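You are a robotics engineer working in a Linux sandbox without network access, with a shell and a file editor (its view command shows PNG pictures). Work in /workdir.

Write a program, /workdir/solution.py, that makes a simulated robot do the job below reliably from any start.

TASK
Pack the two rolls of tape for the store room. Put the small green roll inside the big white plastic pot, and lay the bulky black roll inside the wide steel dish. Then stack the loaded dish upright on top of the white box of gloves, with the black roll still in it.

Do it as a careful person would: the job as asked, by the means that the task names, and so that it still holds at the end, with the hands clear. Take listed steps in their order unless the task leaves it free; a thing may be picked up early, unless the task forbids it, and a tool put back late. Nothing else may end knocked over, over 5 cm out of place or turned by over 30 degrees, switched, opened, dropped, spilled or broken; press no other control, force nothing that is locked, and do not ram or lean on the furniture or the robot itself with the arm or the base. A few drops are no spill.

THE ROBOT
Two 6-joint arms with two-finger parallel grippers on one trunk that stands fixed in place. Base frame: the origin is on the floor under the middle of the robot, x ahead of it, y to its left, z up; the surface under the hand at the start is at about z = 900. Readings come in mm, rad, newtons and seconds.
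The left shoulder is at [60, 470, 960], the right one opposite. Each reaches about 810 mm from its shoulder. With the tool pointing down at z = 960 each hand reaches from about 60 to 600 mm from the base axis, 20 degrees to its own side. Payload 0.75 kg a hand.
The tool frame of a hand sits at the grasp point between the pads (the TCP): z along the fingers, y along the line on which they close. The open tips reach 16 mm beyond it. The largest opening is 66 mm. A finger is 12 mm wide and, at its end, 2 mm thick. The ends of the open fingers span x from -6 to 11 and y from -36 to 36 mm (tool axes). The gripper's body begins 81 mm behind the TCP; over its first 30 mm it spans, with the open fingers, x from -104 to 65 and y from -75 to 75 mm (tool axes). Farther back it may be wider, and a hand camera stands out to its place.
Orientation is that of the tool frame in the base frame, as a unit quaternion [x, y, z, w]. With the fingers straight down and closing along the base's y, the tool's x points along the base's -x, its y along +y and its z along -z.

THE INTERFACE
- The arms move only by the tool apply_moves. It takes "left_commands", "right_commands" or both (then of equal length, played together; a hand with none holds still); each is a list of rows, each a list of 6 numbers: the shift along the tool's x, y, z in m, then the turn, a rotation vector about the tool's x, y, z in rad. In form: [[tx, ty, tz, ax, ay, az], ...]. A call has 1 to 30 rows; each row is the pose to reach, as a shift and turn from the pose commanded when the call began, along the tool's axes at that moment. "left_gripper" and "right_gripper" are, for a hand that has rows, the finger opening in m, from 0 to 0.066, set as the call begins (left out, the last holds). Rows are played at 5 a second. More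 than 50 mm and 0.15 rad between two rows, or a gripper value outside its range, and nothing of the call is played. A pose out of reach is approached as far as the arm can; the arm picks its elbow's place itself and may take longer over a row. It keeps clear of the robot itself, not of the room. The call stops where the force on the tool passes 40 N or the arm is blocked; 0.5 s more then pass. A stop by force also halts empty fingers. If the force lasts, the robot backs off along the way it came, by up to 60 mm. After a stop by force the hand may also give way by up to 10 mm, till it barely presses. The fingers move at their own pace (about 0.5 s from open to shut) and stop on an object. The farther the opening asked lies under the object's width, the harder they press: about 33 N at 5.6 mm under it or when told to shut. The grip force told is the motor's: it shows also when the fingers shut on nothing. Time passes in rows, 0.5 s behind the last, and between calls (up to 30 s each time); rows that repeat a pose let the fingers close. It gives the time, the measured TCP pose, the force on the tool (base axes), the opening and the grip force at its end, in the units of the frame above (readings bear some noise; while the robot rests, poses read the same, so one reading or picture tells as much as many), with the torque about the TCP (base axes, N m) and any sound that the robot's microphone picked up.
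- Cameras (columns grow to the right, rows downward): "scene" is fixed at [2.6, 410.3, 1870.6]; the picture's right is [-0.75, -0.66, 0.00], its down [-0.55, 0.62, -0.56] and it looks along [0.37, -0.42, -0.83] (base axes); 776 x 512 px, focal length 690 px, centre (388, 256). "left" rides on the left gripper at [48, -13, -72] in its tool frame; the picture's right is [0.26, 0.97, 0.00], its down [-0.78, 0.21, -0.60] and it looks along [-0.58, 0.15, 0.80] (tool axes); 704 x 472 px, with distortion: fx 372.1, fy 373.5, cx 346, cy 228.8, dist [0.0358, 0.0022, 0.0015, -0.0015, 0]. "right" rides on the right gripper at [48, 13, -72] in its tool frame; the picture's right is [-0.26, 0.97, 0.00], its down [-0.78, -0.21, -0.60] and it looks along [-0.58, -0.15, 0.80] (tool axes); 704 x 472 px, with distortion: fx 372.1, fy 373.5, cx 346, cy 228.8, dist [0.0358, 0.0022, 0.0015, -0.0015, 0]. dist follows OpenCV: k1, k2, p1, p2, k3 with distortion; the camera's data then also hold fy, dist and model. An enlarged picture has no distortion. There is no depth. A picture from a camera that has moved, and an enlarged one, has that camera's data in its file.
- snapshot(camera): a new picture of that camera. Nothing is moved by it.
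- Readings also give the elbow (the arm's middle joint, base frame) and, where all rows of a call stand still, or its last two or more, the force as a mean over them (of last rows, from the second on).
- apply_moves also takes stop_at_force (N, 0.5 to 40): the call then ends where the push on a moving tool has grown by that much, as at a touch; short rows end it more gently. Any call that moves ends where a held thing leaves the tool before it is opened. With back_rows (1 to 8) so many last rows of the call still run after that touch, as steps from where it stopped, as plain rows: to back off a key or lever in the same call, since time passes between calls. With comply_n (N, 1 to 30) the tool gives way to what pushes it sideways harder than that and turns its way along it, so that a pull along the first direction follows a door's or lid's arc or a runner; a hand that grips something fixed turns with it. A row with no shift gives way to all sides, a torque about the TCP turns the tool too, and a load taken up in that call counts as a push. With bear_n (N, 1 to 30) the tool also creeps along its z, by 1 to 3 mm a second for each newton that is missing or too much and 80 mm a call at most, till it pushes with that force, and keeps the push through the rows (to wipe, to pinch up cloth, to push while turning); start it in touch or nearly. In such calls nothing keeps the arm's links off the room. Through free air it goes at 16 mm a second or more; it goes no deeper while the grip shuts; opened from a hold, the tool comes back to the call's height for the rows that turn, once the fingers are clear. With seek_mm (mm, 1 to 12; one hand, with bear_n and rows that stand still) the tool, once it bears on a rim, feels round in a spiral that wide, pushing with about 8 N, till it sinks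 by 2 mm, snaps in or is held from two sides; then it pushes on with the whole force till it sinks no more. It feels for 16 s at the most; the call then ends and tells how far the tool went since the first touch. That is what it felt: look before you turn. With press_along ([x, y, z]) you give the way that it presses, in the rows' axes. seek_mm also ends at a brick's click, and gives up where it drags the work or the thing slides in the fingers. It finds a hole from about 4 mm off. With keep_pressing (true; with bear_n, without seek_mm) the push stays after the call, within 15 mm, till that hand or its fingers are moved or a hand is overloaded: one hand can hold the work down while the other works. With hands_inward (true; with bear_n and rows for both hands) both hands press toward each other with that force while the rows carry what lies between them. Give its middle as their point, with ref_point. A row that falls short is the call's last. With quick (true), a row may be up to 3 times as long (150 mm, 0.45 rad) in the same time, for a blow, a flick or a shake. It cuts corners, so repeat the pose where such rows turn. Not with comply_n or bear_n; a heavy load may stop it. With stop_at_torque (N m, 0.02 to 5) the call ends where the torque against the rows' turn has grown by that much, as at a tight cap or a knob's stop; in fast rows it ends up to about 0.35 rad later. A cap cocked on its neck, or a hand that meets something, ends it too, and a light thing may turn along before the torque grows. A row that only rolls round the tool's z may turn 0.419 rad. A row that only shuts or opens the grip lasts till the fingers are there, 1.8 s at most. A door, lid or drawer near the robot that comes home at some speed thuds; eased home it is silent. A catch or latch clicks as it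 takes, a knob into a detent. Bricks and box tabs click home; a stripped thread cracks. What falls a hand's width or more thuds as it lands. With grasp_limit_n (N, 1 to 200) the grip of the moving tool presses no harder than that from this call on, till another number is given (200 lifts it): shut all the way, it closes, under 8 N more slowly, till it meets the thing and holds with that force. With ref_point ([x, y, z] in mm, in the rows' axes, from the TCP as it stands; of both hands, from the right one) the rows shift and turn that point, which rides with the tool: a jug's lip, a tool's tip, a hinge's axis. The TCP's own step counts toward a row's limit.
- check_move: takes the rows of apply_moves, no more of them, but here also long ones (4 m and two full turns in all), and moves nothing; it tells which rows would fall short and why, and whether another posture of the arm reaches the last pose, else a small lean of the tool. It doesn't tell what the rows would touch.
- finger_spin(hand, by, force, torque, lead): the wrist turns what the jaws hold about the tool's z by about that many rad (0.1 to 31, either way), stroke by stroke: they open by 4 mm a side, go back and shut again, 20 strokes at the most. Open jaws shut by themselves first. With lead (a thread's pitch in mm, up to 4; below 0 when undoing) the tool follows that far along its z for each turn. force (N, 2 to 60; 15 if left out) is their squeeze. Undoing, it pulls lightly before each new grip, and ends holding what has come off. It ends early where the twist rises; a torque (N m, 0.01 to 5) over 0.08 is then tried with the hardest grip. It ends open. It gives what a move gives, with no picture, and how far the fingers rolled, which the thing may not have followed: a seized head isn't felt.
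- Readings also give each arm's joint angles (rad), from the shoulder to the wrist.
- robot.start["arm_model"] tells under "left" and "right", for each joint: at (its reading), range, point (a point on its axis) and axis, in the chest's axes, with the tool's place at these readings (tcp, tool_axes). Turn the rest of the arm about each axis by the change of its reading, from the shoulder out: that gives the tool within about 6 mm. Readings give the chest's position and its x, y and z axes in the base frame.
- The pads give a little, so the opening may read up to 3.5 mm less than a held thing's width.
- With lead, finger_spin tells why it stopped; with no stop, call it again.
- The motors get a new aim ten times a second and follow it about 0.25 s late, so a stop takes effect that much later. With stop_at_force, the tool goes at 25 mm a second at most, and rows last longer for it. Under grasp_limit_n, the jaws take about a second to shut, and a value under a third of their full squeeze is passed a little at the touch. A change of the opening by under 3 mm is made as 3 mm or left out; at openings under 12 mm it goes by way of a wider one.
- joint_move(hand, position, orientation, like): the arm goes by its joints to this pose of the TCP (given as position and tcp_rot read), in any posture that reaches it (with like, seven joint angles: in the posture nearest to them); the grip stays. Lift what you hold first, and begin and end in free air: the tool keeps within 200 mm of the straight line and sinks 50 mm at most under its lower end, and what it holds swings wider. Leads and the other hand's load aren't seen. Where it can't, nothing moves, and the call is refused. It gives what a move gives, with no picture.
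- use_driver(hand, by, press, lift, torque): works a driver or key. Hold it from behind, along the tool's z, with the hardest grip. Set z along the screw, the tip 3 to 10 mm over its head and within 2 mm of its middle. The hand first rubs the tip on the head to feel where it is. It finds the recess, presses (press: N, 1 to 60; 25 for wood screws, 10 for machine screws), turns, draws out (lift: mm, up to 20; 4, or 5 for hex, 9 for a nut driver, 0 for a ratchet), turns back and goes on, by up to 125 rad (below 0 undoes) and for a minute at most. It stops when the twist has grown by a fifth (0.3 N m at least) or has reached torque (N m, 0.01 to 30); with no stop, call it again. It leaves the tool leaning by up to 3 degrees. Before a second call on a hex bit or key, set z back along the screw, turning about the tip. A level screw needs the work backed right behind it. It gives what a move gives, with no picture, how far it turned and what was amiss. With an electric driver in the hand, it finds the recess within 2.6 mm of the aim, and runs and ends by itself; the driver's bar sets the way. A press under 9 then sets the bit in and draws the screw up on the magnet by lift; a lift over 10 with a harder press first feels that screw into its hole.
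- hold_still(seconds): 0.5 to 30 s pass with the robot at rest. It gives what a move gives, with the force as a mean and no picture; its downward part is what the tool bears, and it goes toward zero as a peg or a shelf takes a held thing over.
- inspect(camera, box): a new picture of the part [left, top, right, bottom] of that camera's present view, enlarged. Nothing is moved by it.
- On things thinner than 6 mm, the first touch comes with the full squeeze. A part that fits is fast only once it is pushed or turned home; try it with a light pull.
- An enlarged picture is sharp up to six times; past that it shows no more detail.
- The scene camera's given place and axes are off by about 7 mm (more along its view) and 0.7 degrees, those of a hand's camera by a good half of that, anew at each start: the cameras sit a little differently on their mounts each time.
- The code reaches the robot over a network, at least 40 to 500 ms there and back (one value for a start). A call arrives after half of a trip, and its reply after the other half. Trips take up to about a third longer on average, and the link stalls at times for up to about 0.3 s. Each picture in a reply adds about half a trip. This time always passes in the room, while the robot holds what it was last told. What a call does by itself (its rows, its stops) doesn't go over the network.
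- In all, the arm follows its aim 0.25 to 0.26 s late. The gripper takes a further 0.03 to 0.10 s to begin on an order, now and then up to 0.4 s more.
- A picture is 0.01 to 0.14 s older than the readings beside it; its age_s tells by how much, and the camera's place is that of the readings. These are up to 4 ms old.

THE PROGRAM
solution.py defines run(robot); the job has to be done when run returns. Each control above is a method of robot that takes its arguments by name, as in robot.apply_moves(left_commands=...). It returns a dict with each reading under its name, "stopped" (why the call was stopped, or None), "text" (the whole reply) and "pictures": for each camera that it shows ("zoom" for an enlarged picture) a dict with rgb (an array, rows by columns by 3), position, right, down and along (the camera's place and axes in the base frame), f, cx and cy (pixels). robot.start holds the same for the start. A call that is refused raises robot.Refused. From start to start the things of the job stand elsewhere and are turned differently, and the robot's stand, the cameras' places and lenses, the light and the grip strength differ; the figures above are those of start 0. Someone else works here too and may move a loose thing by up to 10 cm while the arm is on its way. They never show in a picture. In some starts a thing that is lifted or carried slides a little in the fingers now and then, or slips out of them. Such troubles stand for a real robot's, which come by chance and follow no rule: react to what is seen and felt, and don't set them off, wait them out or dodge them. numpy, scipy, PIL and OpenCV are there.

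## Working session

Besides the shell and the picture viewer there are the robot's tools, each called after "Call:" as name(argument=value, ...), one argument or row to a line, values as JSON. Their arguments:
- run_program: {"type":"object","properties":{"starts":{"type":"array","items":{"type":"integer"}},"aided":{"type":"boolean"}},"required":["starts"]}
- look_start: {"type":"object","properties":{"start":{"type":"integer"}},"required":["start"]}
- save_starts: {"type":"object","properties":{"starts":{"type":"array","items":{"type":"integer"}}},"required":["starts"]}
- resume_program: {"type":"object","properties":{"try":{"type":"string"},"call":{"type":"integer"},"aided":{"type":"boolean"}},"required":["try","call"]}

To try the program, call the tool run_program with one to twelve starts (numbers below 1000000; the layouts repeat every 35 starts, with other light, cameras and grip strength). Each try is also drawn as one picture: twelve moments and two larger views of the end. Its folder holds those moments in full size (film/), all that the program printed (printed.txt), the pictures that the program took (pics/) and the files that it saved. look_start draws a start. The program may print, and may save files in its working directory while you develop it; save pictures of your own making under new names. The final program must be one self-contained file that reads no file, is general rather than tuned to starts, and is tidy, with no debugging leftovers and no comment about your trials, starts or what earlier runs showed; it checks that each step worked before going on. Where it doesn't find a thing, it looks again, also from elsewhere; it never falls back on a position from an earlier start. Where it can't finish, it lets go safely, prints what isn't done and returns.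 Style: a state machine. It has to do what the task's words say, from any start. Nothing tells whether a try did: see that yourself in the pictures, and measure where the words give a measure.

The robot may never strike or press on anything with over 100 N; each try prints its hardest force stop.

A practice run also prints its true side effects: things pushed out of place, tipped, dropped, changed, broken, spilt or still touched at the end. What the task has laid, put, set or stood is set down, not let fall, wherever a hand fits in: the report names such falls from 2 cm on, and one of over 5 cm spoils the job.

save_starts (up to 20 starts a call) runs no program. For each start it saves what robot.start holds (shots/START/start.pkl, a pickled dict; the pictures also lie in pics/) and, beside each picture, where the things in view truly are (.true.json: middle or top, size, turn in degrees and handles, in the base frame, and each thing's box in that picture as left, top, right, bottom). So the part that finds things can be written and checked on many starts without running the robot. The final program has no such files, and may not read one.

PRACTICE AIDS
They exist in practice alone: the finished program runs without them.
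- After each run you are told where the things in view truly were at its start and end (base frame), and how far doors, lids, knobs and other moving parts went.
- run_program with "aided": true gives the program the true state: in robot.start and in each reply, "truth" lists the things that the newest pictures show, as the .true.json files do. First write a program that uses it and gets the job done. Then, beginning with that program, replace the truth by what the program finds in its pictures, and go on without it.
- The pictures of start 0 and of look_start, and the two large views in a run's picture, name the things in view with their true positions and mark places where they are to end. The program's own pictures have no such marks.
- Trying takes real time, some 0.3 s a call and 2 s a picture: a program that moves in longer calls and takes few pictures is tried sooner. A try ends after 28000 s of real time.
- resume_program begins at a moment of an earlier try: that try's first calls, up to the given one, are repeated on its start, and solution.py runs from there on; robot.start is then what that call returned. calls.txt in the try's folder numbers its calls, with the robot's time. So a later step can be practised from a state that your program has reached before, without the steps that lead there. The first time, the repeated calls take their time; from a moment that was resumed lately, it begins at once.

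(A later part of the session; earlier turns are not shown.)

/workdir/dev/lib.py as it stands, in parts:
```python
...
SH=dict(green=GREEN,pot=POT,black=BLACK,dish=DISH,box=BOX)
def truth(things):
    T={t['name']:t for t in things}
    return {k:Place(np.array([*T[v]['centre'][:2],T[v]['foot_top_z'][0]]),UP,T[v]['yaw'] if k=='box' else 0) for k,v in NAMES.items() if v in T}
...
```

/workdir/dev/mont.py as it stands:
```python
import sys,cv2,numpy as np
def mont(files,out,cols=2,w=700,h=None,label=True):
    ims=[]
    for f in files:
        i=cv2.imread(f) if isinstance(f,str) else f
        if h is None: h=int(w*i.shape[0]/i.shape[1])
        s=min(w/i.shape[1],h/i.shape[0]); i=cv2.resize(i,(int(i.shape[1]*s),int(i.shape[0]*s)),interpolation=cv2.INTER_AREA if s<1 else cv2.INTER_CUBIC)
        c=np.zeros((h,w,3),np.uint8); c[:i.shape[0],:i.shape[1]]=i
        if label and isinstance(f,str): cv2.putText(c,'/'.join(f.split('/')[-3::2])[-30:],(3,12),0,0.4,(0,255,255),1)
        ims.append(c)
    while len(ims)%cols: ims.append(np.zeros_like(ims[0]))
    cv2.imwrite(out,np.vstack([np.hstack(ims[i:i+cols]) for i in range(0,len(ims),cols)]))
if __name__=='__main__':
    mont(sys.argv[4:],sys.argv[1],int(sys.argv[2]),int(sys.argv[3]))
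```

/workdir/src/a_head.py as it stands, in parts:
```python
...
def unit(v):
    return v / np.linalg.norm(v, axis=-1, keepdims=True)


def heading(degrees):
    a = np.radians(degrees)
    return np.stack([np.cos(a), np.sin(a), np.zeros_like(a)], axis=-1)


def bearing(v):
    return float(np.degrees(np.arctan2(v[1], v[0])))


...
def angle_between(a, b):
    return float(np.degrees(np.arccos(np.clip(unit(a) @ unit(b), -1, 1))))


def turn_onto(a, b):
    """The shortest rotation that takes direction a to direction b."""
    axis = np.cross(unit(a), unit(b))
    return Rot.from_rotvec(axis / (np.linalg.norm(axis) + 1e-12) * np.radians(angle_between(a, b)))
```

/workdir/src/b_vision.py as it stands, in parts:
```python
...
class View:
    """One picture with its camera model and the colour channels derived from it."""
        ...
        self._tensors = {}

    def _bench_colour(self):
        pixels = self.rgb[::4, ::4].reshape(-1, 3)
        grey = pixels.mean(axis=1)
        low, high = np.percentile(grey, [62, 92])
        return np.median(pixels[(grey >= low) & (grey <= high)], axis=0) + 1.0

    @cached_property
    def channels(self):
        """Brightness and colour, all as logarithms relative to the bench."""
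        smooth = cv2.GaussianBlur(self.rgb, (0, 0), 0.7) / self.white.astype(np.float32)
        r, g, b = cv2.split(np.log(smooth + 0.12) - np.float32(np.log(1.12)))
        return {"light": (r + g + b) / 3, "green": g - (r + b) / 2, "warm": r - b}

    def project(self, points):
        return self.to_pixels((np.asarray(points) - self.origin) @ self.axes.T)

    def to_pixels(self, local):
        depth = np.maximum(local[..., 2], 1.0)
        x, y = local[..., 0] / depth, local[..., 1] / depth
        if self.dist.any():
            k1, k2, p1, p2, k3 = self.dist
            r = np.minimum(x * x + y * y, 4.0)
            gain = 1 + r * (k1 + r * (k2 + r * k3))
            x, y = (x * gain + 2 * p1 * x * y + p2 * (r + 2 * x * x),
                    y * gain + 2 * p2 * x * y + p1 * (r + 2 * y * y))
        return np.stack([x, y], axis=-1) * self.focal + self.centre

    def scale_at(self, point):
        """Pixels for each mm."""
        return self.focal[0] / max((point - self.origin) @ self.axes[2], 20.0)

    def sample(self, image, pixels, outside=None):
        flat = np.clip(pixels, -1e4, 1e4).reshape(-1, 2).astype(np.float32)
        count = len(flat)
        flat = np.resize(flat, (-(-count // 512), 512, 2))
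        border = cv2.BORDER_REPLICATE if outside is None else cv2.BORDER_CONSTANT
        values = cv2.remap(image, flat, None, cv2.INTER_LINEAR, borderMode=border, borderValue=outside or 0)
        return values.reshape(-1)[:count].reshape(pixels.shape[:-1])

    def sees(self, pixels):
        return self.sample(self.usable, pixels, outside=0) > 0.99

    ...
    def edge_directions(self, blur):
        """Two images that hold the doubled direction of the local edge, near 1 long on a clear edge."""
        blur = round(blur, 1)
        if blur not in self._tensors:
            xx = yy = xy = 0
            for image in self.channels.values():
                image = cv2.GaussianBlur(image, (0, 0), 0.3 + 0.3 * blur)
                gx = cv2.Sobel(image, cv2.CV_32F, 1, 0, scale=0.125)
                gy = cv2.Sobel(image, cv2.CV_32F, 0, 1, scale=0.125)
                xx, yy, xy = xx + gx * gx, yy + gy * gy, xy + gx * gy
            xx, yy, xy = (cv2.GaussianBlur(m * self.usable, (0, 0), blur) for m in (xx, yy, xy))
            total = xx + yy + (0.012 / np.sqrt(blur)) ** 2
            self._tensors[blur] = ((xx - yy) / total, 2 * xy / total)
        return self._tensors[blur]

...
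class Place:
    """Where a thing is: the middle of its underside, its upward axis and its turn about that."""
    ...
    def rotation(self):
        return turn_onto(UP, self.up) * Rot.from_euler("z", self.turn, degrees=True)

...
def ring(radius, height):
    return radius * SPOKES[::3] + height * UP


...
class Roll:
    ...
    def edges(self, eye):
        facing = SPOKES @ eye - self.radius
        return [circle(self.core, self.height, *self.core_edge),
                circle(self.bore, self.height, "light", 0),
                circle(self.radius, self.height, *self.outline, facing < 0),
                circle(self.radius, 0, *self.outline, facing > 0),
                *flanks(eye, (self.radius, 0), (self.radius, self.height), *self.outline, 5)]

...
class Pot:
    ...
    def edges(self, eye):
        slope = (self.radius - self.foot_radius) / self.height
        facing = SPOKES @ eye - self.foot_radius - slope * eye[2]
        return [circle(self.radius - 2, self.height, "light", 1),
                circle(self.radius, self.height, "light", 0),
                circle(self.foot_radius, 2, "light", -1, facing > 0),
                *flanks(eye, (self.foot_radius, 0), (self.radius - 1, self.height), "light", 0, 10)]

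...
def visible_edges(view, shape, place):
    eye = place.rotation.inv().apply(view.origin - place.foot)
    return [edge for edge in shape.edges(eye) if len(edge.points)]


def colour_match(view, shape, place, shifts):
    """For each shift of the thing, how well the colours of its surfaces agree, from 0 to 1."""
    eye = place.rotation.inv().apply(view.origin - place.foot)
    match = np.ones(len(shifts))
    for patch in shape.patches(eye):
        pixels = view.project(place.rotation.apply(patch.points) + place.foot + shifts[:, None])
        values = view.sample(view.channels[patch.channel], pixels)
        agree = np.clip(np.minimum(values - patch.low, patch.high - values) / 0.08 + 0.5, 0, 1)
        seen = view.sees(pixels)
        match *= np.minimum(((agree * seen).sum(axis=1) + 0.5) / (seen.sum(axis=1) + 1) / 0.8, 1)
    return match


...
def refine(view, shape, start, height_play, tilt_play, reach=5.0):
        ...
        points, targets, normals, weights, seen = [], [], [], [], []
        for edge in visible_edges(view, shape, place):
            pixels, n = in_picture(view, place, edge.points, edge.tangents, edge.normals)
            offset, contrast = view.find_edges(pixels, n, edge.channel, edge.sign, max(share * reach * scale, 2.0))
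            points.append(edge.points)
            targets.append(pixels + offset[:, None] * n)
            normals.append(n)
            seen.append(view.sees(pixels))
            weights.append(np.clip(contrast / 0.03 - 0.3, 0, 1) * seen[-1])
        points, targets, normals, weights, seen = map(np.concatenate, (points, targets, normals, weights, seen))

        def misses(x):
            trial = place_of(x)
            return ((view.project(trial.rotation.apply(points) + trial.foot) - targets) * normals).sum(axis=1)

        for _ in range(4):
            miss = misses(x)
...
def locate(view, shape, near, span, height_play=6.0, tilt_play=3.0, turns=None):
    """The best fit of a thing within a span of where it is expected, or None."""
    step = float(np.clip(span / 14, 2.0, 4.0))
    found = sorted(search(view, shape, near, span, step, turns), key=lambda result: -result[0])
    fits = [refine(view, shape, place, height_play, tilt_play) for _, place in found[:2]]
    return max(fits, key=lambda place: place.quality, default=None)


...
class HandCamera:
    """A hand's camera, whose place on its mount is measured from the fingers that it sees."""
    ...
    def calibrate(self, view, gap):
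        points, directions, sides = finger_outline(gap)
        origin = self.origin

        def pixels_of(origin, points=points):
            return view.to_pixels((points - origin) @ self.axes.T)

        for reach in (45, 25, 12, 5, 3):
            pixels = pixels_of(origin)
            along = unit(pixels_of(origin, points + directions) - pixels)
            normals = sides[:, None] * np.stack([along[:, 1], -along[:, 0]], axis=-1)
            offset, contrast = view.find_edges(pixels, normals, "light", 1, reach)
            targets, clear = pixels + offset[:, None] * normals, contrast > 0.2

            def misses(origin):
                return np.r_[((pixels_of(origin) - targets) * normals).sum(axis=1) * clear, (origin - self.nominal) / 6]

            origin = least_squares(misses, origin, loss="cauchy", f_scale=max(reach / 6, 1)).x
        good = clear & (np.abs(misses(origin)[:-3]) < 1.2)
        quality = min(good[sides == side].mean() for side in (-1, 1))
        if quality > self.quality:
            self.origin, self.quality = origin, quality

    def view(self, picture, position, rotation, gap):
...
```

View /workdir/view/h7.png

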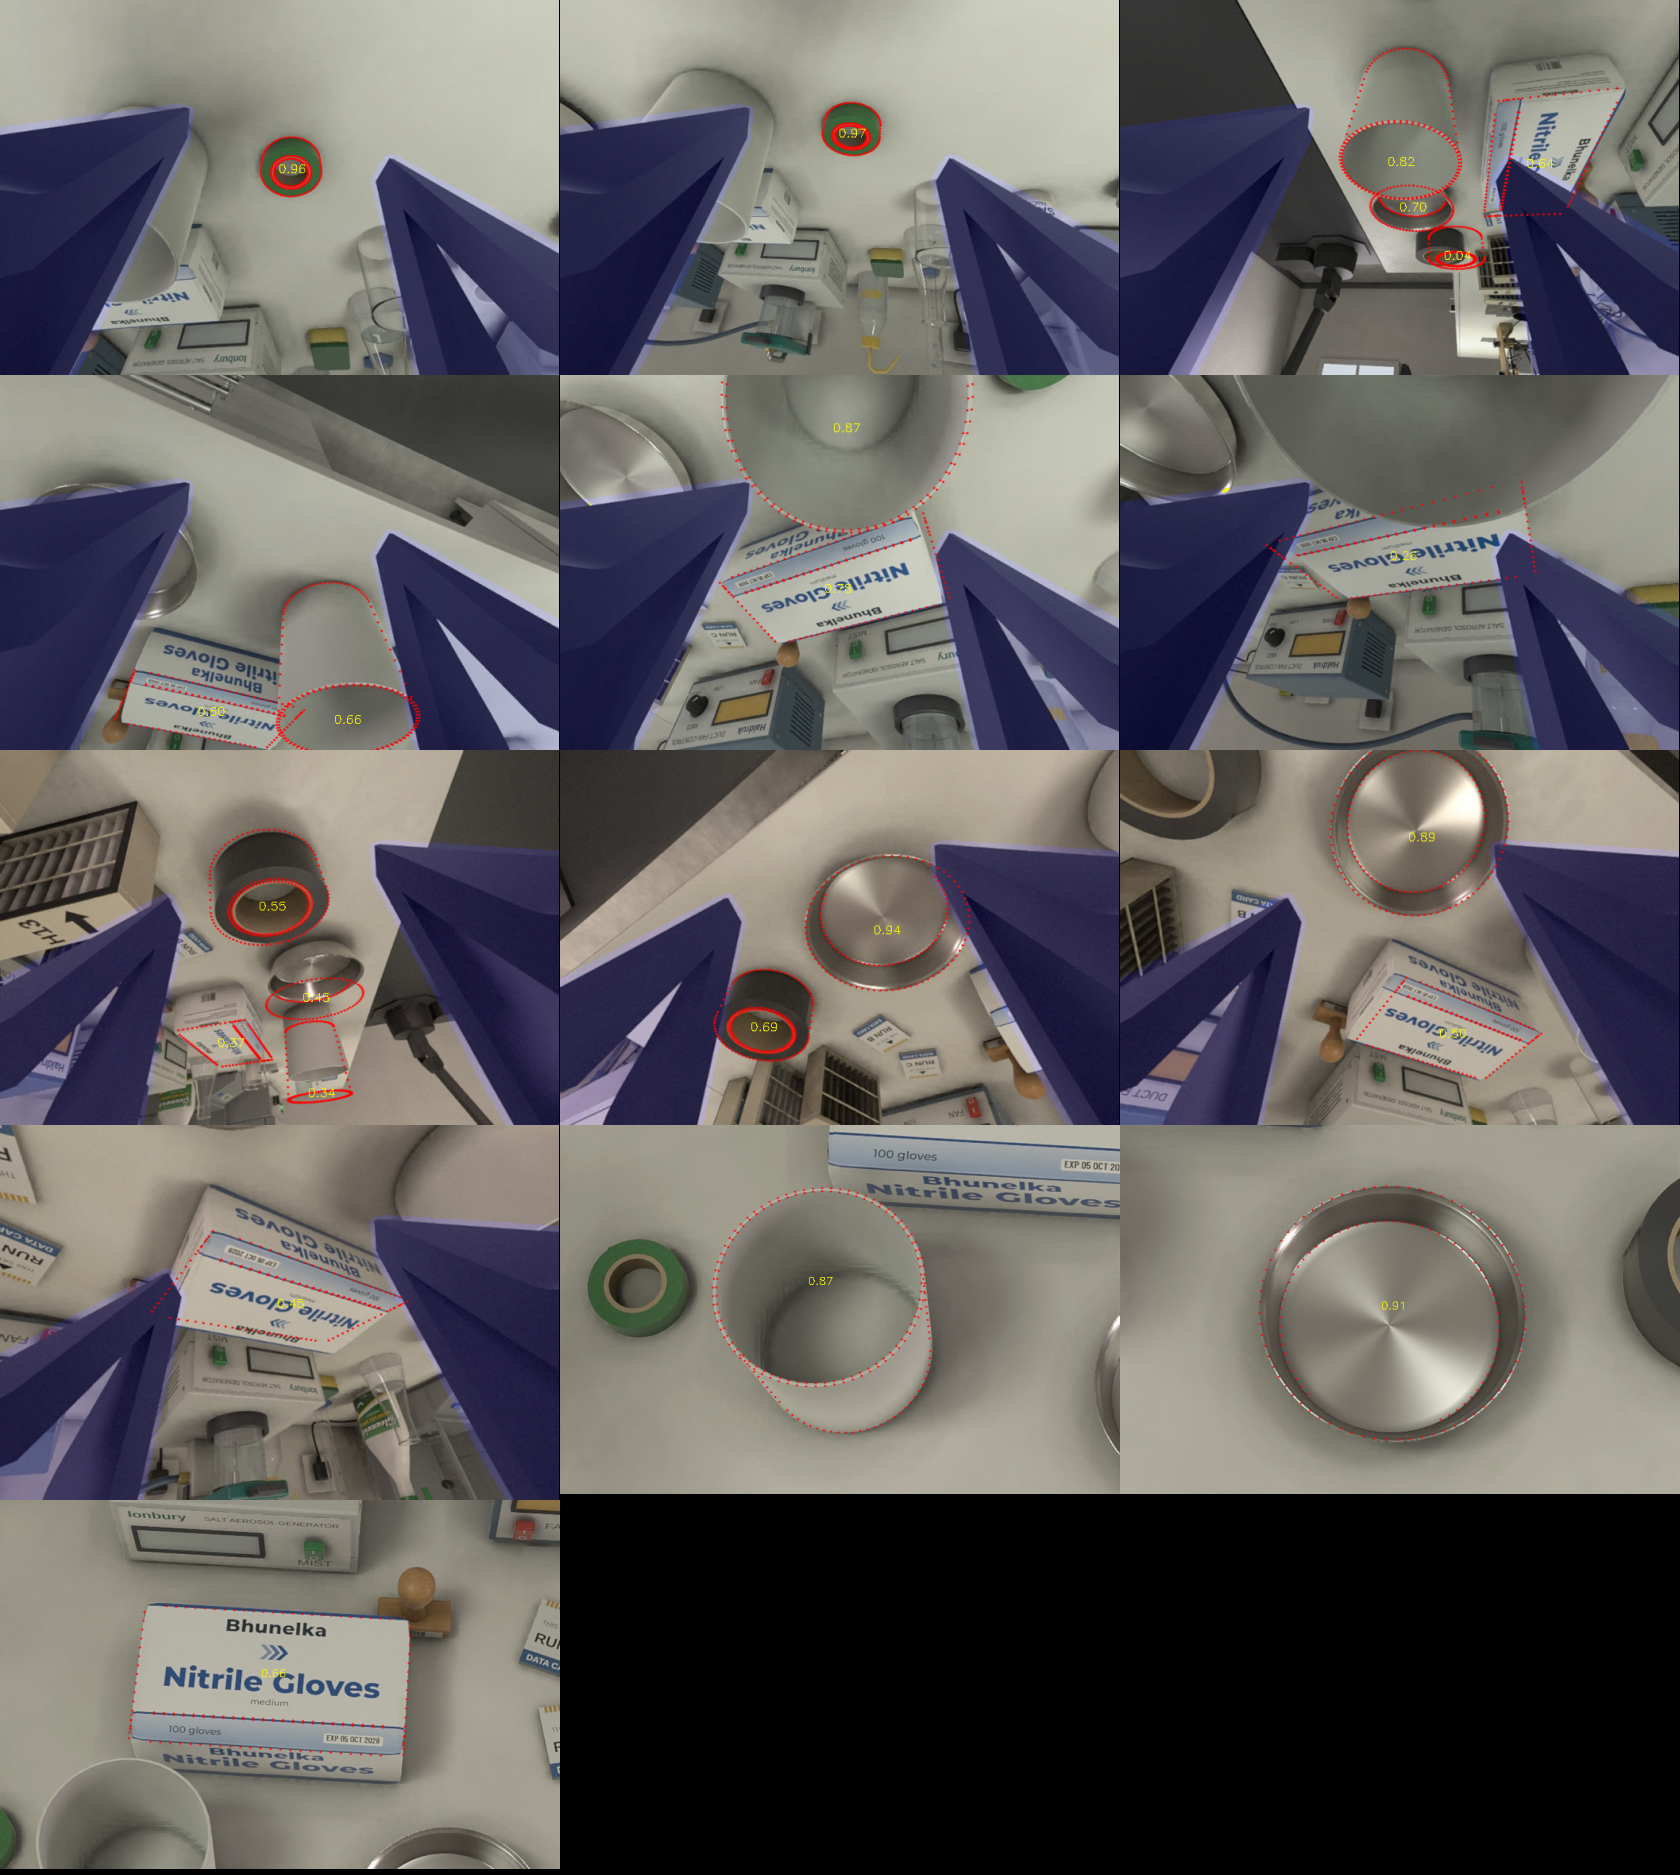

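```bash
cd /workdir; python3 - <<'E'
s=open('src/b_vision.py').read()
old=s[s.index('    @cached_property\n    def channels'):s.index('    def project(self')]
new='''    @cached_property
    def channels(self):
        """Brightness and colour relative to the bench, for edges."""
        return self._mix(cv2.GaussianBlur(self.rgb, (0, 0), 0.6) / self.white.astype(np.float32))

    @cached_property
    def tones(self):
        """The same as logarithms, for the colour of surfaces in light or shade."""
        smooth = cv2.GaussianBlur(self.rgb, (0, 0), 0.7) / self.white.astype(np.float32)
        return self._mix(np.log((smooth + 0.12) / 1.12))

    @staticmethod
    def _mix(image):
        r, g, b = cv2.split(image)
        return {"light": (r + g + b) / 3, "green": g - (r + b) / 2, "warm": r - b}

'''
s=s.replace(old,new)
s=s.replace("for image in self.channels.values():","for image in self.tones.values():")
s=s.replace("values = view.sample(view.channels[patch.channel], pixels)","values = view.sample(view.tones[patch.channel], pixels)")
s=s.replace("contrast / 0.03 - 0.3","contrast / 0.02 - 0.3").replace("contrast > 0.2","contrast > 0.1")
open('src/b_vision.py','w').write(s)
E
cat > dev/t3.py <<'E'
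from lib import *
out=[]
for s in [int(a) for a in sys.argv[1:]]:
    L=pickle.load(open(f'runs/006_start{s}/log.pkl','rb'));T=truth(L[0][1]['truth']);cams=dict(left=HandCamera(1),right=HandCamera(-1))
    for tag,r in L[1:]:
        if 'left_position' in r: last=r
        for h in cams:
            if h in r['pictures']:
                R=Rot.from_quat(last[h+'_tcp_rot']);P=np.array(last[h+'_position'])
                v=cams[h].view(r['pictures'][h],P,R,last[h+'_finger_gap'])
                def setp(x):
                    R2=Rot.from_rotvec(x[3:],degrees=True)*R; v.origin=P+x[:3]+R2.apply(cams[h].origin); v.axes=R2.apply(cams[h].axes)
                x=np.zeros(6) if not out or out[-1][:2]!=(s,h) else out[-1][2].copy()
                for rep in range(3):
                    setp(x);obs=[]
                    for k,sh in SH.items():
                        if v.sees(v.project(ring(min(sh.radius,70),sh.height)+T[k].foot)).mean()<.5 or not 50<(T[k].foot-v.origin)@v.axes[2]<520: continue
                        p=locate(v,sh,T[k],36 if rep==0 else 20,15,6,[T[k].turn+a for a in (-4,0,4)] if k=='box' else None)
                        if p is None or p.quality<.65: continue
                        pts=np.vstack([e.points for e in visible_edges(v,sh,p)]);u=v.project(p.rotation.apply(pts)+p.foot);ok=v.sees(u)
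                        obs.append((k,T[k].rotation.apply(pts[ok])+T[k].foot,u[ok],p.quality))
                    if not obs:break
                    def res(x):
                        setp(x);return np.concatenate([(v.project(a)-u).ravel() for k,a,u,q in obs]+[x/[10,10,10,4,4,4]*2])
                    f=least_squares(res,x);x=f.x
                if len(obs)>1 or (obs and obs[0][0]=='box'):
                    q=np.array(last[h+'_joint angles'])
                    print(s,h[0],np.degrees(q).round().astype(int)[[0,1,3,4,5,6]],'dp',x[:3],'dr',x[3:],'rms %.1f'%f.fun.std(),[(k,round(float(q),2)) for k,_,_,q in obs])
                    out.append((s,h,x,q,P,R,f.fun.std()))
pickle.dump(out,open('dev/campose.pkl','wb'))
E
python3 dev/t3.py 0 7 10
```

```text
0 l [ 55  -2  62  -2 119   7] dp [ 2.  -3.7 -1.9] dr [ 0.6 -1.3  2.1] rms 0.4 [('pot', 0.85), ('dish', 0.87)]
0 l [ 56 -25 101  -3  85   8] dp [ 2.  -0.6 -0.6] dr [ 0.4 -1.2  0.9] rms 0.2 [('pot', 0.81), ('dish', 0.7)]
0 l [ 36  27  48  16 104 -87] dp [ 2.2 -0.4 -2.3] dr [ 0.8 -0.5  2.7] rms 1.7 [('pot', 0.88), ('box', 0.95)]
0 l [ 43  22  47   1 110   3] dp [ 3.9 -0.6  2.6] dr [ 0.3 -0.2  1.7] rms 0.1 [('box', 0.81)]
0 l [ 51  25  45   0 110  81] dp [ 1.6 -3.2 -0.6] dr [ 0.6 -0.9  1.8] rms 0.6 [('green', 1.0), ('pot', 0.7)]
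0 l [44  9 78 -2 74  4] dp [2.7 0.6 1.2] dr [ 0.  -0.3  1.1] rms 0.5 [('green', 0.99), ('box', 0.78)]
0 r [ 53 -22 104   0  99   8] dp [ 2.2 -2.8 -0.3] dr [-1.2  0.5  3.1] rms 0.4 [('black', 0.96), ('dish', 0.82)]
0 r [   7   -9   97   15   97 -106] dp [1.3 0.1 0.7] dr [-0.5  0.1  4. ] rms 0.4 [('black', 0.99), ('dish', 0.86)]
0 r [ 57 -43 123  -4  81  12] dp [ 2.7 -2.8 -1.3] dr [-2.2 -0.4  3. ] rms 0.3 [('black', 0.97), ('dish', 0.78)]
0 r [ 58  15  63   0 103   5] dp [ 3.4 -5.  -0.4] dr [-0.8  0.6  3.3] rms 0.4 [('pot', 0.86), ('dish', 0.94)]
0 r [ 66  26  45   0 109  83] dp [ 1.6 -3.1 -2.8] dr [-1.6 -0.3  3.1] rms 0.4 [('black', 0.91), ('dish', 0.86)]
0 r [ 30  28  46  16 106 -89] dp [ 1.6 -2.8 -3.4] dr [0.  0.3 3.3] rms 0.5 [('pot', 0.83), ('dish', 0.85)]
0 r [58 -5 95 -2 72  5] dp [ 4.4 -5.6 -0.9] dr [-1.8 -0.   3.4] rms 1.1 [('pot', 0.75), ('dish', 0.82)]
0 r [ 52  23  46   0 110   3] dp [ 1.  -5.2  0.4] dr [-0.8  0.2  3.1] rms 0.5 [('dish', 0.93), ('box', 0.77)]
0 r [ 58  24  46   0 110  80] dp [-1.4 -3.3 -1.9] dr [-1.5 -0.4  3.7] rms 0.8 [('black', 0.97), ('dish', 0.81)]
0 r [ 31  28  47  16 104 -83] dp [ 1.9 -2.9 -3. ] dr [-0.   0.2  3.4] rms 0.6 [('pot', 0.8), ('dish', 0.89)]
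7 l [45  8 75  0 98 88] dp [-1.3 -2.4  0.9] dr [-1.9  0.3  0. ] rms 0.1 [('green', 0.7), ('pot', 0.88)]
7 l [  -7   -3   91   15   96 -102] dp [ 0.7 -1.1 -2. ] dr [-2.1 -1.2  0.7] rms 0.3 [('green', 1.0), ('pot', 0.72)]
7 l [ 50   1  59   0 120   6] dp [-3.5 -3.2 -1. ] dr [-2.4 -0.4  0.4] rms 0.2 [('green', 0.97), ('pot', 0.83)]
7 l [ 61  11  45   0 124  85] dp [-2.5 -2.2 -0.1] dr [-2.1 -0.2  0.1] rms 0.2 [('green', 0.98), ('pot', 0.73)]
7 l [ 15  10  56  17 116 -92] dp [1.  1.3 2.6] dr [-2.3  0.   0.6] rms 0.7 [('pot', 0.86), ('box', 0.67)]
7 l [ 52 -24 100  -3  85   7] dp [-4.  -2.8  1.2] dr [-2.5  0.   0.1] rms 0.2 [('green', 0.98), ('pot', 0.77)]
7 l [ 66  26  43  -1 110   5] dp [-3.4 -2.4  0.9] dr [-2.4  0.7  0.2] rms 0.2 [('black', 0.92), ('dish', 0.87)]
7 l [65  9 77 -1 75  4] dp [-4.3 -2.   2.3] dr [-2.5  0.7  0.5] rms 0.4 [('black', 0.9), ('dish', 0.94)]
7 l [ 43  21  50   1 108   3] dp [-3.8  1.1  4. ] dr [-2.8 -0.3  0.1] rms 1.0 [('pot', 0.83), ('box', 0.79)]
7 r [  -3   -3   90   15   96 -102] dp [-0.3  2.   3.4] dr [ 3.3  2.7 -3.5] rms 0.5 [('black', 0.91), ('dish', 0.89)]
7 r [58  2 79 -1 99  6] dp [-0.8 -8.9 -0.5] dr [-0.2  3.5 -4. ] rms 0.7 [('black', 0.95), ('dish', 0.98), ('box', 0.69)]
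7 r [ 67  26  45   0 109  84] dp [  1.7 -10.4   2. ] dr [-1.   3.3 -3.5] rms 0.4 [('black', 0.77), ('dish', 0.93)]
7 r [ 59 -17 106  -2  72   6] dp [ 0.4 -8.9 -2.9] dr [ 0.4  5.  -4.2] rms 1.0 [('pot', 0.8), ('dish', 0.87)]
7 r [ 52  23  46   0 110   3] dp [ 1.2 -9.2  1.2] dr [ 0.3  3.7 -3.5] rms 0.3 [('dish', 0.88), ('box', 0.78)]
7 r [ 58  24  46   0 110  79] dp [ 1.4 -9.6  0.5] dr [-0.5  3.2 -3.6] rms 0.3 [('black', 0.84), ('dish', 0.96)]
7 r [52 29 45 -1 86  3] dp [ 5.  -6.1 -2.9] dr [ 1.   4.7 -3.4] rms 0.2 [('box', 0.83)]
10 l [ 64   3  54  -1 121   6] dp [-8.2 -5.4 -0.7] dr [-2.   1.3 -0.9] rms 0.5 [('pot', 0.78), ('dish', 0.89)]
10 l [ 29  15  49  17 117 -90] dp [-2.1 -3.1  1.4] dr [-3.4 -0.3 -0.3] rms 0.3 [('pot', 0.79), ('box', 0.75)]
10 l [ 64 -20  97  -3  84   7] dp [-10.1  -5.5   2.6] dr [-2.1  1.7  0. ] rms 0.4 [('green', 0.93), ('pot', 0.82), ('dish', 0.7)]
10 l [ 69  25  46  -1 109   4] dp [-9.5 -3.9 -0.4] dr [-2.2  1.7 -0. ] rms 0.3 [('black', 0.77), ('dish', 0.92)]
10 l [ 76  25  47   0 108  81] dp [-9.6 -4.7 -0.8] dr [-1.9  2.3 -0.1] rms 0.3 [('green', 0.84), ('pot', 0.68)]
10 l [ 45  28  47  16 105 -85] dp [-3.2 -3.5  2.3] dr [-2.9  0.9  0.6] rms 0.6 [('pot', 0.85), ('dish', 0.72)]
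10 l [69 12 75 -1 75  4] dp [-9.5 -4.1  0.4] dr [-2.2  1.6  0.7] rms 0.5 [('black', 0.84), ('dish', 0.94)]
10 l [ 47  22  47   1 109   3] dp [ -5.3 -12.4  -6.4] dr [-2.5 -0.2  0.3] rms 0.2 [('box', 0.69)]
10 l [48 15 70 -1 77  4] dp [-6.9 -8.3  3.5] dr [-2.3  0.9  1.2] rms 0.4 [('green', 0.99), ('box', 0.75)]
10 r [59 -4 88  0 97  6] dp [-4.8 -2.5 -0.9] dr [ 1.6  4.  -0.8] rms 0.3 [('pot', 0.76), ('dish', 0.95)]
10 r [ 60 -24 111  -3  73   7] dp [-4.4 -3.  -0.4] dr [ 1.1  4.1 -0.8] rms 0.8 [('pot', 0.73), ('dish', 0.87)]
```

```bash
cd /workdir; cat > src/c_arm.py <<'E'

# ------------------------------------------------------------------------------------- arms

DOWN = Rot.from_quat([0.0, 1.0, 0.0, 0.0])
OPEN = 66.0
TIP = np.array([3.4, 0.0, 16.0])


@dataclass(frozen=True)
class Pose:
    position: np.ndarray
    rotation: Rot

    def moved(self, shift):
        return Pose(self.position + shift, self.rotation)

    def to_base(self, points):
        return self.rotation.apply(points) + self.position

    def to_tool(self, points):
        return self.rotation.inv().apply(points - self.position)

    def turned(self, turn, about):
        return Pose(about + turn.apply(self.position - about), turn * self.rotation)


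class Blocked(Exception):
    """A move was stopped by a force that was not expected."""


class Link:
    """The robot's controls together with its newest readings."""

    def __init__(self, robot):
        self.robot = robot
        self.readings = robot.start

    def call(self, control, **arguments):
        reply = getattr(self.robot, control)(**arguments)
        if "left_position" in reply:
            self.readings = reply
        return reply


class Arm:
    """One arm.  Its poses are the readings, corrected by the tilt that its camera has measured."""

    def __init__(self, link, name):
        self.link, self.name = link, name
        self.side = 1 if name == "left" else -1
        start = link.robot.start
        model = start["arm_model"][name]
        shoulder, elbow, wrist = (np.array(model["point"][k]) for k in (1, 3, 5))
        self.shoulder = shoulder + start["chest position"]
        self.upper, self.fore = np.linalg.norm(elbow - shoulder), np.linalg.norm(wrist - elbow)
        self.hand = np.linalg.norm(model["tcp"] - wrist)
        self.camera = HandCamera(self.side)
        self.skew = Rot.identity()
        self.aim = self._read_rotation()

    def _read(self, what):
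        return np.array(self.link.readings[f"{self.name}_{what}"], float)

    def _read_rotation(self):
        return Rot.from_quat(self._read("tcp_rot"))

    @property
    def pose(self):
        return Pose(self._read("position"), self.skew * self._read_rotation())

    @property
    def gap(self):
        return float(self._read("finger_gap"))

    def view(self):
        picture = self.link.call("snapshot", camera=self.name)["pictures"][self.name]
        return self.camera.view(picture, self.pose.position, self.pose.rotation, self.gap)

    def posture(self, pose):
        """Shoulder-to-wrist distance, bend of the wrist, roll of the hand, elbow and wrist for a pose."""
        _, across, axis = (self.skew.inv() * pose.rotation).as_matrix().T
        wrist = pose.position - self.hand * axis
        distance = np.linalg.norm(wrist - self.shoulder)
        line = (wrist - self.shoulder) / distance
        run = min((distance ** 2 + self.upper ** 2 - self.fore ** 2) / (2 * distance), self.upper)
        elbow = self.shoulder + run * line + np.sqrt(self.upper ** 2 - run ** 2) * unit(UP - line[2] * line)
        hinge = unit(np.cross(wrist - elbow, axis))
        roll = np.degrees(np.arctan2(np.cross(hinge, across) @ axis, hinge @ across))
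        return distance, angle_between(wrist - elbow, axis), roll, elbow, wrist

    def slack(self, pose):
        """How far a pose lies inside the arm's limits, in mm or thirds of a degree; below 0 it is outside."""
        distance, bend, roll, _, _ = self.posture(pose)
        return min(self.upper + self.fore - 8 - distance, distance - 170,
                   3 * (123 - bend), 3 * (bend - 15), 3 * (168 - abs(roll)))

    def within_reach(self, pose):
        """The pose, with the hand leaning away from the shoulder as far as it takes to reach it."""
        axis = unit(np.cross(pose.position - self.shoulder, UP))
        leaned = [Pose(pose.position, Rot.from_rotvec(axis * lean, degrees=True) * pose.rotation)
                  for lean in range(0, 61, 2)]
        return next((p for p in leaned if self.slack(p) > 8), pose)

    def between(self, a, b, count):
        """Poses from a to b on a straight line, with the hand rolling the way that its joint allows."""
        leans = [turn_onto(-UP, p.rotation.apply(UP)) for p in (a, b)]
        yaws = []
        for pose, lean in zip((a, b), leans):
            yaw = bearing((lean.inv() * pose.rotation).apply([-1.0, 0, 0]))
            natural = bearing(pose.position - self.shoulder) - self.posture(pose)[2]
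            yaws.append(natural + (yaw - natural + 180) % 360 - 180)
        return [Pose(a.position + t * (b.position - a.position),
                     Rot.from_rotvec((1 - t) * leans[0].as_rotvec() + t * leans[1].as_rotvec())
                     * Rot.from_euler("z", yaws[0] + t * (yaws[1] - yaws[0]), degrees=True) * DOWN)
                for t in np.linspace(0, 1, count + 1)[1:]]

    def play(self, poses, gap=None, **options):
        """Send poses as rows, each as a change from the pose now read; gives why the arm stopped, or None."""
        here = self.pose
        for first in range(0, len(poses), 30):
            chunk = poses[first:first + 30]
            turns = [self.skew.inv() * p.rotation * here.rotation.inv() * self.skew for p in chunk]
            rows = [[*(self.aim.inv().apply(p.position - here.position) / 1000),
                     *self.aim.inv().apply(turn.as_rotvec())] for p, turn in zip(chunk, turns)]
            arguments = {f"{self.name}_commands": [[float(v) for v in row] for row in rows], **options}
            if gap is not None:
                arguments[f"{self.name}_gripper"] = float(np.clip(gap, 0, OPEN)) / 1000
            stopped = self.link.call("apply_moves", **arguments)["stopped"]
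            self.aim, here = turns[-1] * self.aim, chunk[-1]
            if (self.aim * self._read_rotation().inv()).magnitude() > np.radians(5):
                self.aim = self._read_rotation()
            if stopped:
                return stopped
        return None

    def line(self, a, b, step, turn_step=6.0, lean=False):
        """Poses from a to b, close enough together for rows."""
        count = max(int(np.ceil(np.linalg.norm(b.position - a.position) / step)), 1)
        while True:
            poses = self.between(a, b, count)
            if lean:
                poses = [self.within_reach(p) for p in poses[:-1]] + [b]
            widest = max(np.degrees((p.rotation * q.rotation.inv()).magnitude()) for p, q in zip([a] + poses, poses))
            if widest <= turn_step or count > 150:
                return poses
            count = int(np.ceil(count * max(widest / turn_step, 1.1)))

    def move(self, *targets, step=30.0, turn_step=7.0, gap=None, lean=False):
        poses = [self.pose]
        for target in targets:
            poses += self.line(poses[-1], target, step, turn_step, lean)
        stopped = self.play(poses[1:] + poses[-1:], gap)
        if stopped:
            raise Blocked(stopped)

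    def settle(self, target, tolerance=1.5, tries=4):
        """Make up for what the soft joints have left undone."""
        for _ in range(tries):
            if np.linalg.norm(self.pose.position - target.position) < tolerance:
                break
            self.move(target, step=4.0, turn_step=2.0)

    def set_gap(self, gap, **options):
        self.play([self.pose] * 6, gap, **options)

E
cat > dev/e5.py <<'E'
import pickle
NAMES=dict(green='insulating tape',pot='waste water pot',black='duct tape',dish='steel parts dish',box='box of nitrile gloves')
np.set_printoptions(suppress=True,precision=1,linewidth=200)
def wall_grip(place,az,radius,height,sign,flare=0,pitch=0):
    u=heading(np.float64(az)); z=-UP*np.cos(np.radians(flare))-u*np.sin(np.radians(flare)); y=sign*(u*np.cos(np.radians(flare))-UP*np.sin(np.radians(flare)))
    R=Rot.from_matrix(np.array([np.cross(y,z),y,z]).T)*Rot.from_euler('y',pitch,degrees=True)
    return Pose(place.foot+radius*u+height*UP-R.apply(TIP),R)
def run(robot):
    link=Link(robot);L,Rr=Arm(link,'left'),Arm(link,'right')
    def T(k):
        r=robot.snapshot(camera='scene'); t={t['name']:t for t in r['truth']}
        return t.get(NAMES[k])
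    t0={t['name']:t for t in robot.start['truth']}
    P={k:Place(np.array([*t0[v]['centre'][:2],900.]),UP) for k,v in NAMES.items()}
    def st(a,tag,*ks):
        r=link.readings;n=a.name
        print(tag,'t',r['t'],a.pose.position,'F',r[n+'_ft_force'],'T',r[n+'_wrist_torque'],'gap',a.gap,r[n+'_grip_force'],[(k,(lambda t:t and (t['centre'],t['tilt'],t['foot_top_z']))(T(k))) for k in ks])
    def look(a,sh,near,span,hide=None):
        v=a.view()
        p=locate(v,sh,near,span,12,5); print('  look',p.foot,p.up*57,'q%.2f seen%.2f'%(p.quality,p.seen))
        if p.quality>.6:
            turn=turn_onto(p.up,UP); a.skew=turn*a.skew; o=a.pose.position
            return Place(o+turn.apply(p.foot-o),UP)
        return near
    def over(a,p,sh,R):
        return a.within_reach(Pose(p.at(sh.height)-R.apply([-.35,.09*a.side,.93])*170,R))
    def shot(a):
        v=View(robot.start['pictures']['scene']);u=v.project(a.pose.position);robot.inspect(camera='scene',box=[int(x) for x in (u[0]-90,u[1]-70,u[0]+90,u[1]+70)]);a.view()
    def pick(a,sh,p,az,rad,h,sign,gap,flare=0,pitch=0):
        g=wall_grip(p,az,rad,h,sign,flare,pitch)
        a.move(over(a,p,sh,g.rotation),gap=66,lean=True); p=look(a,sh,p,40)
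        g=wall_grip(p,az,rad,h,sign,flare,pitch); hov=g.moved(-g.rotation.apply(UP)*(sh.height-h+30))
        a.move(hov,step=15); p=look(a,sh,p,16)
        g=wall_grip(p,az,rad,h,sign,flare,pitch); hov=g.moved(-g.rotation.apply(UP)*(sh.height-h+15))
        a.move(hov,step=6,gap=gap);a.settle(hov);a.move(g,step=4);a.settle(g);print('  want',g.position);st(a,'at');a.view()
        return p
    # green
    a=L;az=bearing(P['green'].foot-a.shoulder)+90
    pick(a,GREEN,P['green'],az,24.2,8,1,32); a.set_gap(0); st(a,'shut','green')
    a.move(Pose(a.pose.position*[1,1,0]+[0,0,1085],a.pose.rotation),step=15,lean=True); st(a,'up','green'); shot(a)
    R=a.pose.rotation; R=turn_onto(R.apply(UP),-UP)*R
    a.move(Pose(P['pot'].at(185)+R.apply([0,12,0]),R),step=20); pot=look(a,POT,P['pot'],30)
    g=Pose(pot.at(165)+R.apply([-5,12,0]),R); a.move(g,step=6); a.settle(g); pot=look(a,POT,pot,12)
    for z in (120,85,70,62,58,54,50,46,42):
        g=Pose(pot.at(z)+R.apply([-5,12,0]),R); a.move(g,step=4); st(a,'in %d'%z)
    shot(a); st(a,'deep','green','pot'); a.set_gap(24); st(a,'open','green','pot');a.view()
    a.move(a.pose.moved(UP*150),step=10,gap=14); a.move(Pose(np.array([300,470,1160.]),DOWN),gap=66); st(a,'done','green','pot')
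    # black
    a=Rr;az=bearing(a.shoulder-P['dish'].foot)
    pick(a,BLACK,P['black'],az,47.7,23,1,44); a.set_gap(0); st(a,'shut','black'); z0=a.pose.position[2];R=a.pose.rotation
    a.move(a.pose.moved(UP*70),step=8); st(a,'up','black'); shot(a)
    g=wall_grip(Place(P['dish'].at(65),UP),az,47.7,23,1); a.move(g,step=15); a.settle(g); st(a,'over','black'); shot(a)
    for z in (40,25,18,14,10,6):
        a.move(wall_grip(Place(P['dish'].at(z),UP),az,47.7-2,23,1),step=4); st(a,'lay %d'%z,*(['black'] if z<20 else []))
    a.set_gap(30); st(a,'open','black','dish'); a.move(a.pose.moved(UP*80),step=10)
    # dish
    pick(a,DISH,P['dish'],az,66.5,23,1,14,flare=18); shot(a); a.set_gap(0); st(a,'shut','dish','black'); shot(a)
    for k in range(4):
        a.move(a.pose.moved(UP*(12 if k<3 else 55)),step=4); st(a,'up','dish','black')
    shot(a)
    link.call('hold_still',seconds=10); st(a,'wait','dish','black')
    a.move(a.pose.moved(-UP*70),step=4);st(a,'down','dish','black')
    for k in range(6):
        a.move(a.pose.moved(-UP*4),step=4); st(a,'down','dish')
    a.set_gap(14); st(a,'open','dish','black')
    a.move(a.pose.moved(-a.pose.rotation.apply(UP)*80),step=8); st(a,'end','dish','black')
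E
cat src/[abc]_*.py dev/e5.py > solution.py
```

```text
(no output)
```

Call:
run_program(
  starts=[2],
  aided=true,
)

```text
start 2: the program crashed; ended at 25 s after 21 calls; force stops 1, the hardest at 40 N; side effects: insulating tape is still touched; picture: runs/007_start2/film.png
truly, at the start (base frame, mm): insulating tape middle [435.0, 306.0, 909.0], turned 162.0 degrees; waste water pot middle [289.0, 227.0, 965.0], turned 8.0 degrees; duct tape middle [315.0, -313.0, 924.0], turned -7.0 degrees; parts dish top [311.0, -38.0, 914.0], turned -32.0 degrees; steel parts dish middle [311.0, -38.0, 921.0], turned -32.0 degrees; box of nitrile gloves middle [540.0, 70.0, 933.0], turned -90.0 degrees; coarse filter middle [565.0, -455.0, 950.0], turned -99.0 degrees; beaker middle [550.0, 400.0, 947.0], turned -90.0 degrees; absolute filter middle [545.0, -360.0, 950.0], turned -86.0 degrees; salt pot middle [570.0, 510.0, 930.0], turned -90.0 degrees; weighing dish middle [530.0, 615.0, 912.0], turned -90.0 degrees; clogged filter middle [570.0, -270.0, 950.0], turned -77.0 degrees; memory card middle [530.0, -180.0, 902.0], turned -78.0 degrees; flask of salt water middle [690.0, 390.0, 972.0], turned -90.0 degrees
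truly, at the end (base frame, mm): insulating tape middle [293.0, 220.0, 1036.0], turned 169.0 degrees; waste water pot middle [359.0, 188.0, 965.0], turned 8.0 degrees; duct tape middle [315.0, -313.0, 924.0], turned -7.0 degrees; parts dish top [311.0, -38.0, 914.0], turned -32.0 degrees; steel parts dish middle [311.0, -38.0, 921.0], turned -32.0 degrees; box of nitrile gloves middle [540.0, 70.0, 933.0], turned -90.0 degrees; beaker middle [550.0, 400.0, 947.0], turned -90.0 degrees; coarse filter middle [565.0, -455.0, 950.0], turned -99.0 degrees; absolute filter middle [545.0, -360.0, 950.0], turned -86.0 degrees; clogged filter middle [570.0, -270.0, 950.0], turned -77.0 degrees; salt pot middle [570.0, 510.0, 930.0], turned -90.0 degrees; generator switch middle [664.0, 46.0, 951.0], turned to -12.0 degrees (shut -12.0, open 12.0); flask of salt water middle [690.0, 390.0, 972.0], turned -90.0 degrees; rubber stamp middle [630.0, -40.0, 939.0], turned -90.0 degrees; memory card middle [530.0, -180.0, 902.0], turned -78.0 degrees
truly, parts that move: generator switch turns from -12 (shut) to 12 (open) degrees: -12 at the start, -12 to -12 on the way, -12 at the end; cleaner spray trigger turns from 0 (shut) to 20 (open) degrees: -0 at the start, -0 to -0 on the way, -0 at the end; generator head turns from 0 (shut) to 100 (open) degrees: -0 at the start, -0 to -0 on the way, -0 at the end
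  look [441.7 297.4 902.5] [-2.5  1.4 56.9] q0.97 seen1.00
  look [435.  301.5 900.6] [-0.2 -0.  57. ] q0.99 seen0.92
  want [447.6 322.3 924.6]
at t 8.8 [448.1 322.2 924.1] F [2.3, -0.8, 5.8] T [0.12, 0.31, -0.06] gap 31.8 0.1 []
shut t 10.9 [447.9 322.  923.9] F [-2.2, -1.0, 4.5] T [0.05, -0.24, -0.02] gap 13.3 32.8 [('green', ([436.0, 306.0, 910.0], 0, [900.0, 919.0]))]
up t 14.0 [ 447.9  321.6 1071.2] F [-3.6, 1.6, -8.4] T [-0.17, -0.27, -0.04] gap 13.3 32.7 [('green', ([436.0, 306.0, 1057.0], 2, [1046.0, 1068.0]))]
  look [323.2 201.9 901.1] [-1.2  1.5 57. ] q0.09 seen0.67
  look [281.9 218.8 897.4] [-0.2 -0.1 57. ] q0.07 seen0.41
Traceback (most recent call last):
  File "solution.py", line 720, in run
    g=Pose(pot.at(z)+R.apply([-5,12,0]),R); a.move(g,step=4); st(a,'in %d'%z)
                                            ~~~~~~^^^^^^^^^^
  File "solution.py", line 664, in move
    raise Blocked(stopped)
<run_path>.Blocked: stopped in row 13 (left hand): the force on the tool passed its limit at 40 N (the readings are from after the stop); the commanded pose is now the measured one
```

```bash
cd /workdir; d=$(ls -d runs/* | tail -1); head -c 7000 $d/printed.txt | cut -c1-260
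```

```text
  look [441.7 297.4 902.5] [-2.5  1.4 56.9] q0.97 seen1.00
  look [435.  301.5 900.6] [-0.2 -0.  57. ] q0.99 seen0.92
  want [447.6 322.3 924.6]
at t 8.8 [448.1 322.2 924.1] F [2.3, -0.8, 5.8] T [0.12, 0.31, -0.06] gap 31.8 0.1 []
shut t 10.9 [447.9 322.  923.9] F [-2.2, -1.0, 4.5] T [0.05, -0.24, -0.02] gap 13.3 32.8 [('green', ([436.0, 306.0, 910.0], 0, [900.0, 919.0]))]
up t 14.0 [ 447.9  321.6 1071.2] F [-3.6, 1.6, -8.4] T [-0.17, -0.27, -0.04] gap 13.3 32.7 [('green', ([436.0, 306.0, 1057.0], 2, [1046.0, 1068.0]))]
  look [323.2 201.9 901.1] [-1.2  1.5 57. ] q0.09 seen0.67
  look [281.9 218.8 897.4] [-0.2 -0.1 57. ] q0.07 seen0.41
Traceback (most recent call last):
  File "solution.py", line 720, in run
    g=Pose(pot.at(z)+R.apply([-5,12,0]),R); a.move(g,step=4); st(a,'in %d'%z)
                                            ~~~~~~^^^^^^^^^^
  File "solution.py", line 664, in move
    raise Blocked(stopped)
<run_path>.Blocked: stopped in row 13 (left hand): the force on the tool passed its limit at 40 N (the readings are from after the stop); the commanded pose is now the measured one
```

```bash
cd /workdir; d=$(ls -d runs/* | tail -1); ls $d/pics/*.png | xargs -n1 basename | tr '\n' ' '; python3 dev/mont.py view/a.png 4 400 $(ls $d/pics/*.png | grep -v "000_left\|000_right")
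```

```text
000_left.png 000_right.png 000_scene.png 002_left.png 005_left.png 008_left.png 011_scene.png 013_scene.png 014_zoom.png 015_left.png 017_left.png 023_left.png 
```

View /workdir/view/a.png

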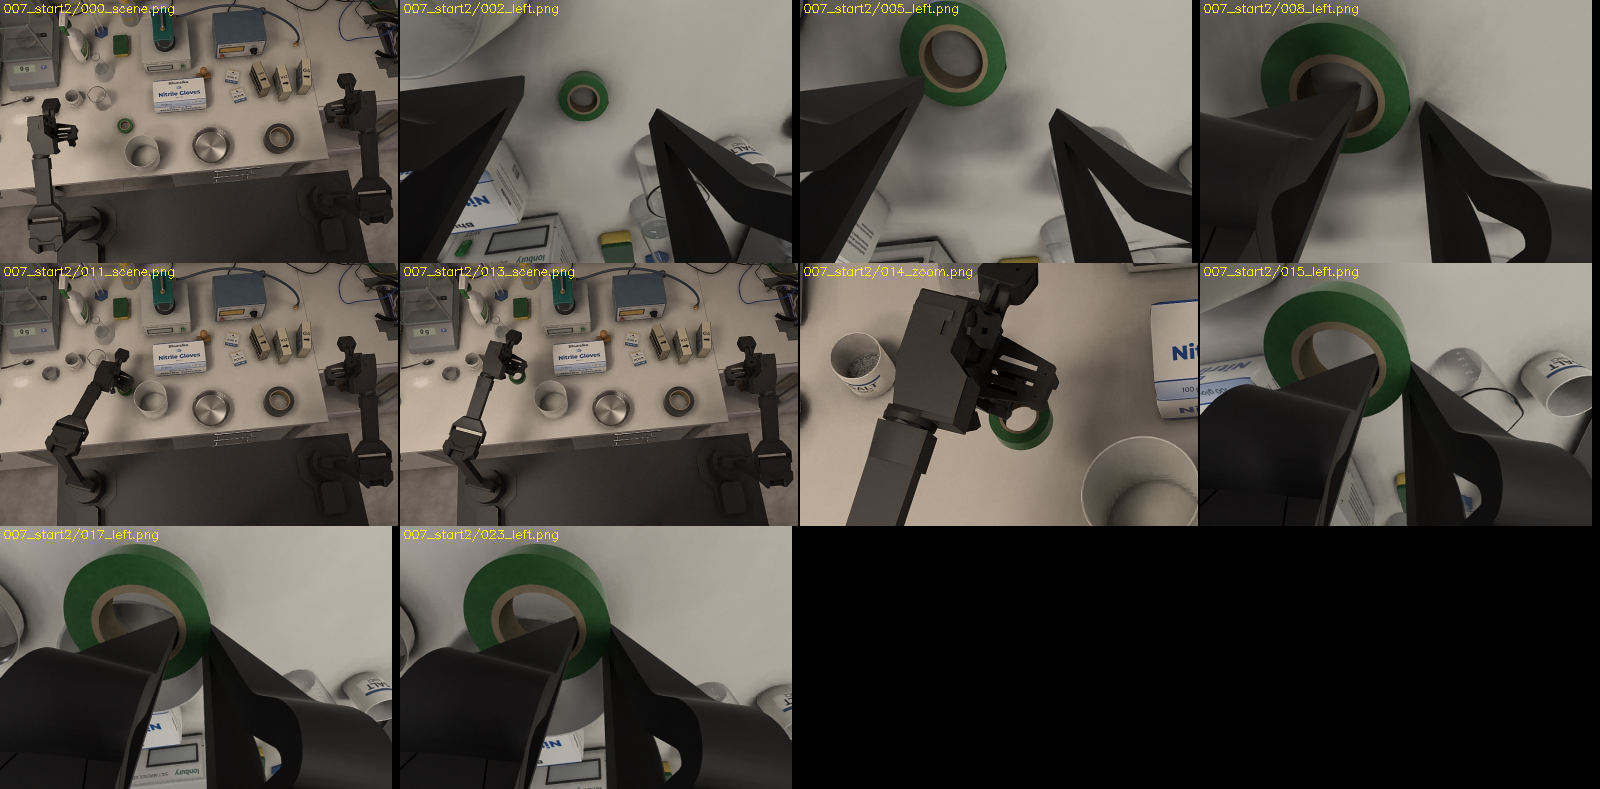

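```bash
cd /workdir; python3 - <<'E'
s=open('dev/e5.py').read()
s=s.replace("    def st(a,tag,*ks):","""    def fresh():
        r=robot.snapshot(camera='scene'); t={t['name']:t for t in r['truth']}
        for k,v in NAMES.items():
            if v in t: P[k]=Place(np.array([*t[v]['centre'][:2],900.]),UP)
    def st(a,tag,*ks):""")
s=s.replace("""    a.move(Pose(P['pot'].at(185)+R.apply([0,12,0]),R),step=20); pot=look(a,POT,P['pot'],30)
    g=Pose(pot.at(165)+R.apply([-5,12,0]),R); a.move(g,step=6); a.settle(g); pot=look(a,POT,pot,12)
""","""    fresh(); pot=Place(P['pot'].foot+pg.foot-P['green0'].foot,UP)
    a.move(Pose(pot.at(200)+R.apply([0,-80,0]),R),step=20,lean=True); a.view()
    a.move(Pose(pot.at(185)+R.apply([0,12,0]),R),step=20,lean=True); a.view()
    g=Pose(pot.at(165)+R.apply([-5,12,0]),R); a.move(g,step=6); a.settle(g); a.view()
    g=Pose(pot.at(140)+R.apply([-5,12,0]),R); a.move(g,step=6); a.view()
""")
s=s.replace("    pick(a,GREEN,P['green']","    P['green0']=P['green'];pg=pick(a,GREEN,P['green']")
s=s.replace("for z in (120,85,70,62,58,54,50,46,42):","for z in (120,85,70,62,58,54,50,46,42):\n        if link.readings['left_ft_force'][2]>18: break")
s=s.replace("    a=Rr;az=","    fresh();a=Rr;az=").replace("    g=wall_grip(Place(P['dish'].at(65)","    fresh();g=wall_grip(Place(P['dish'].at(65)")
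open('dev/e5.py','w').write(s)
E
cat src/[abc]_*.py dev/e5.py > solution.py
```

```text
(no output)
```

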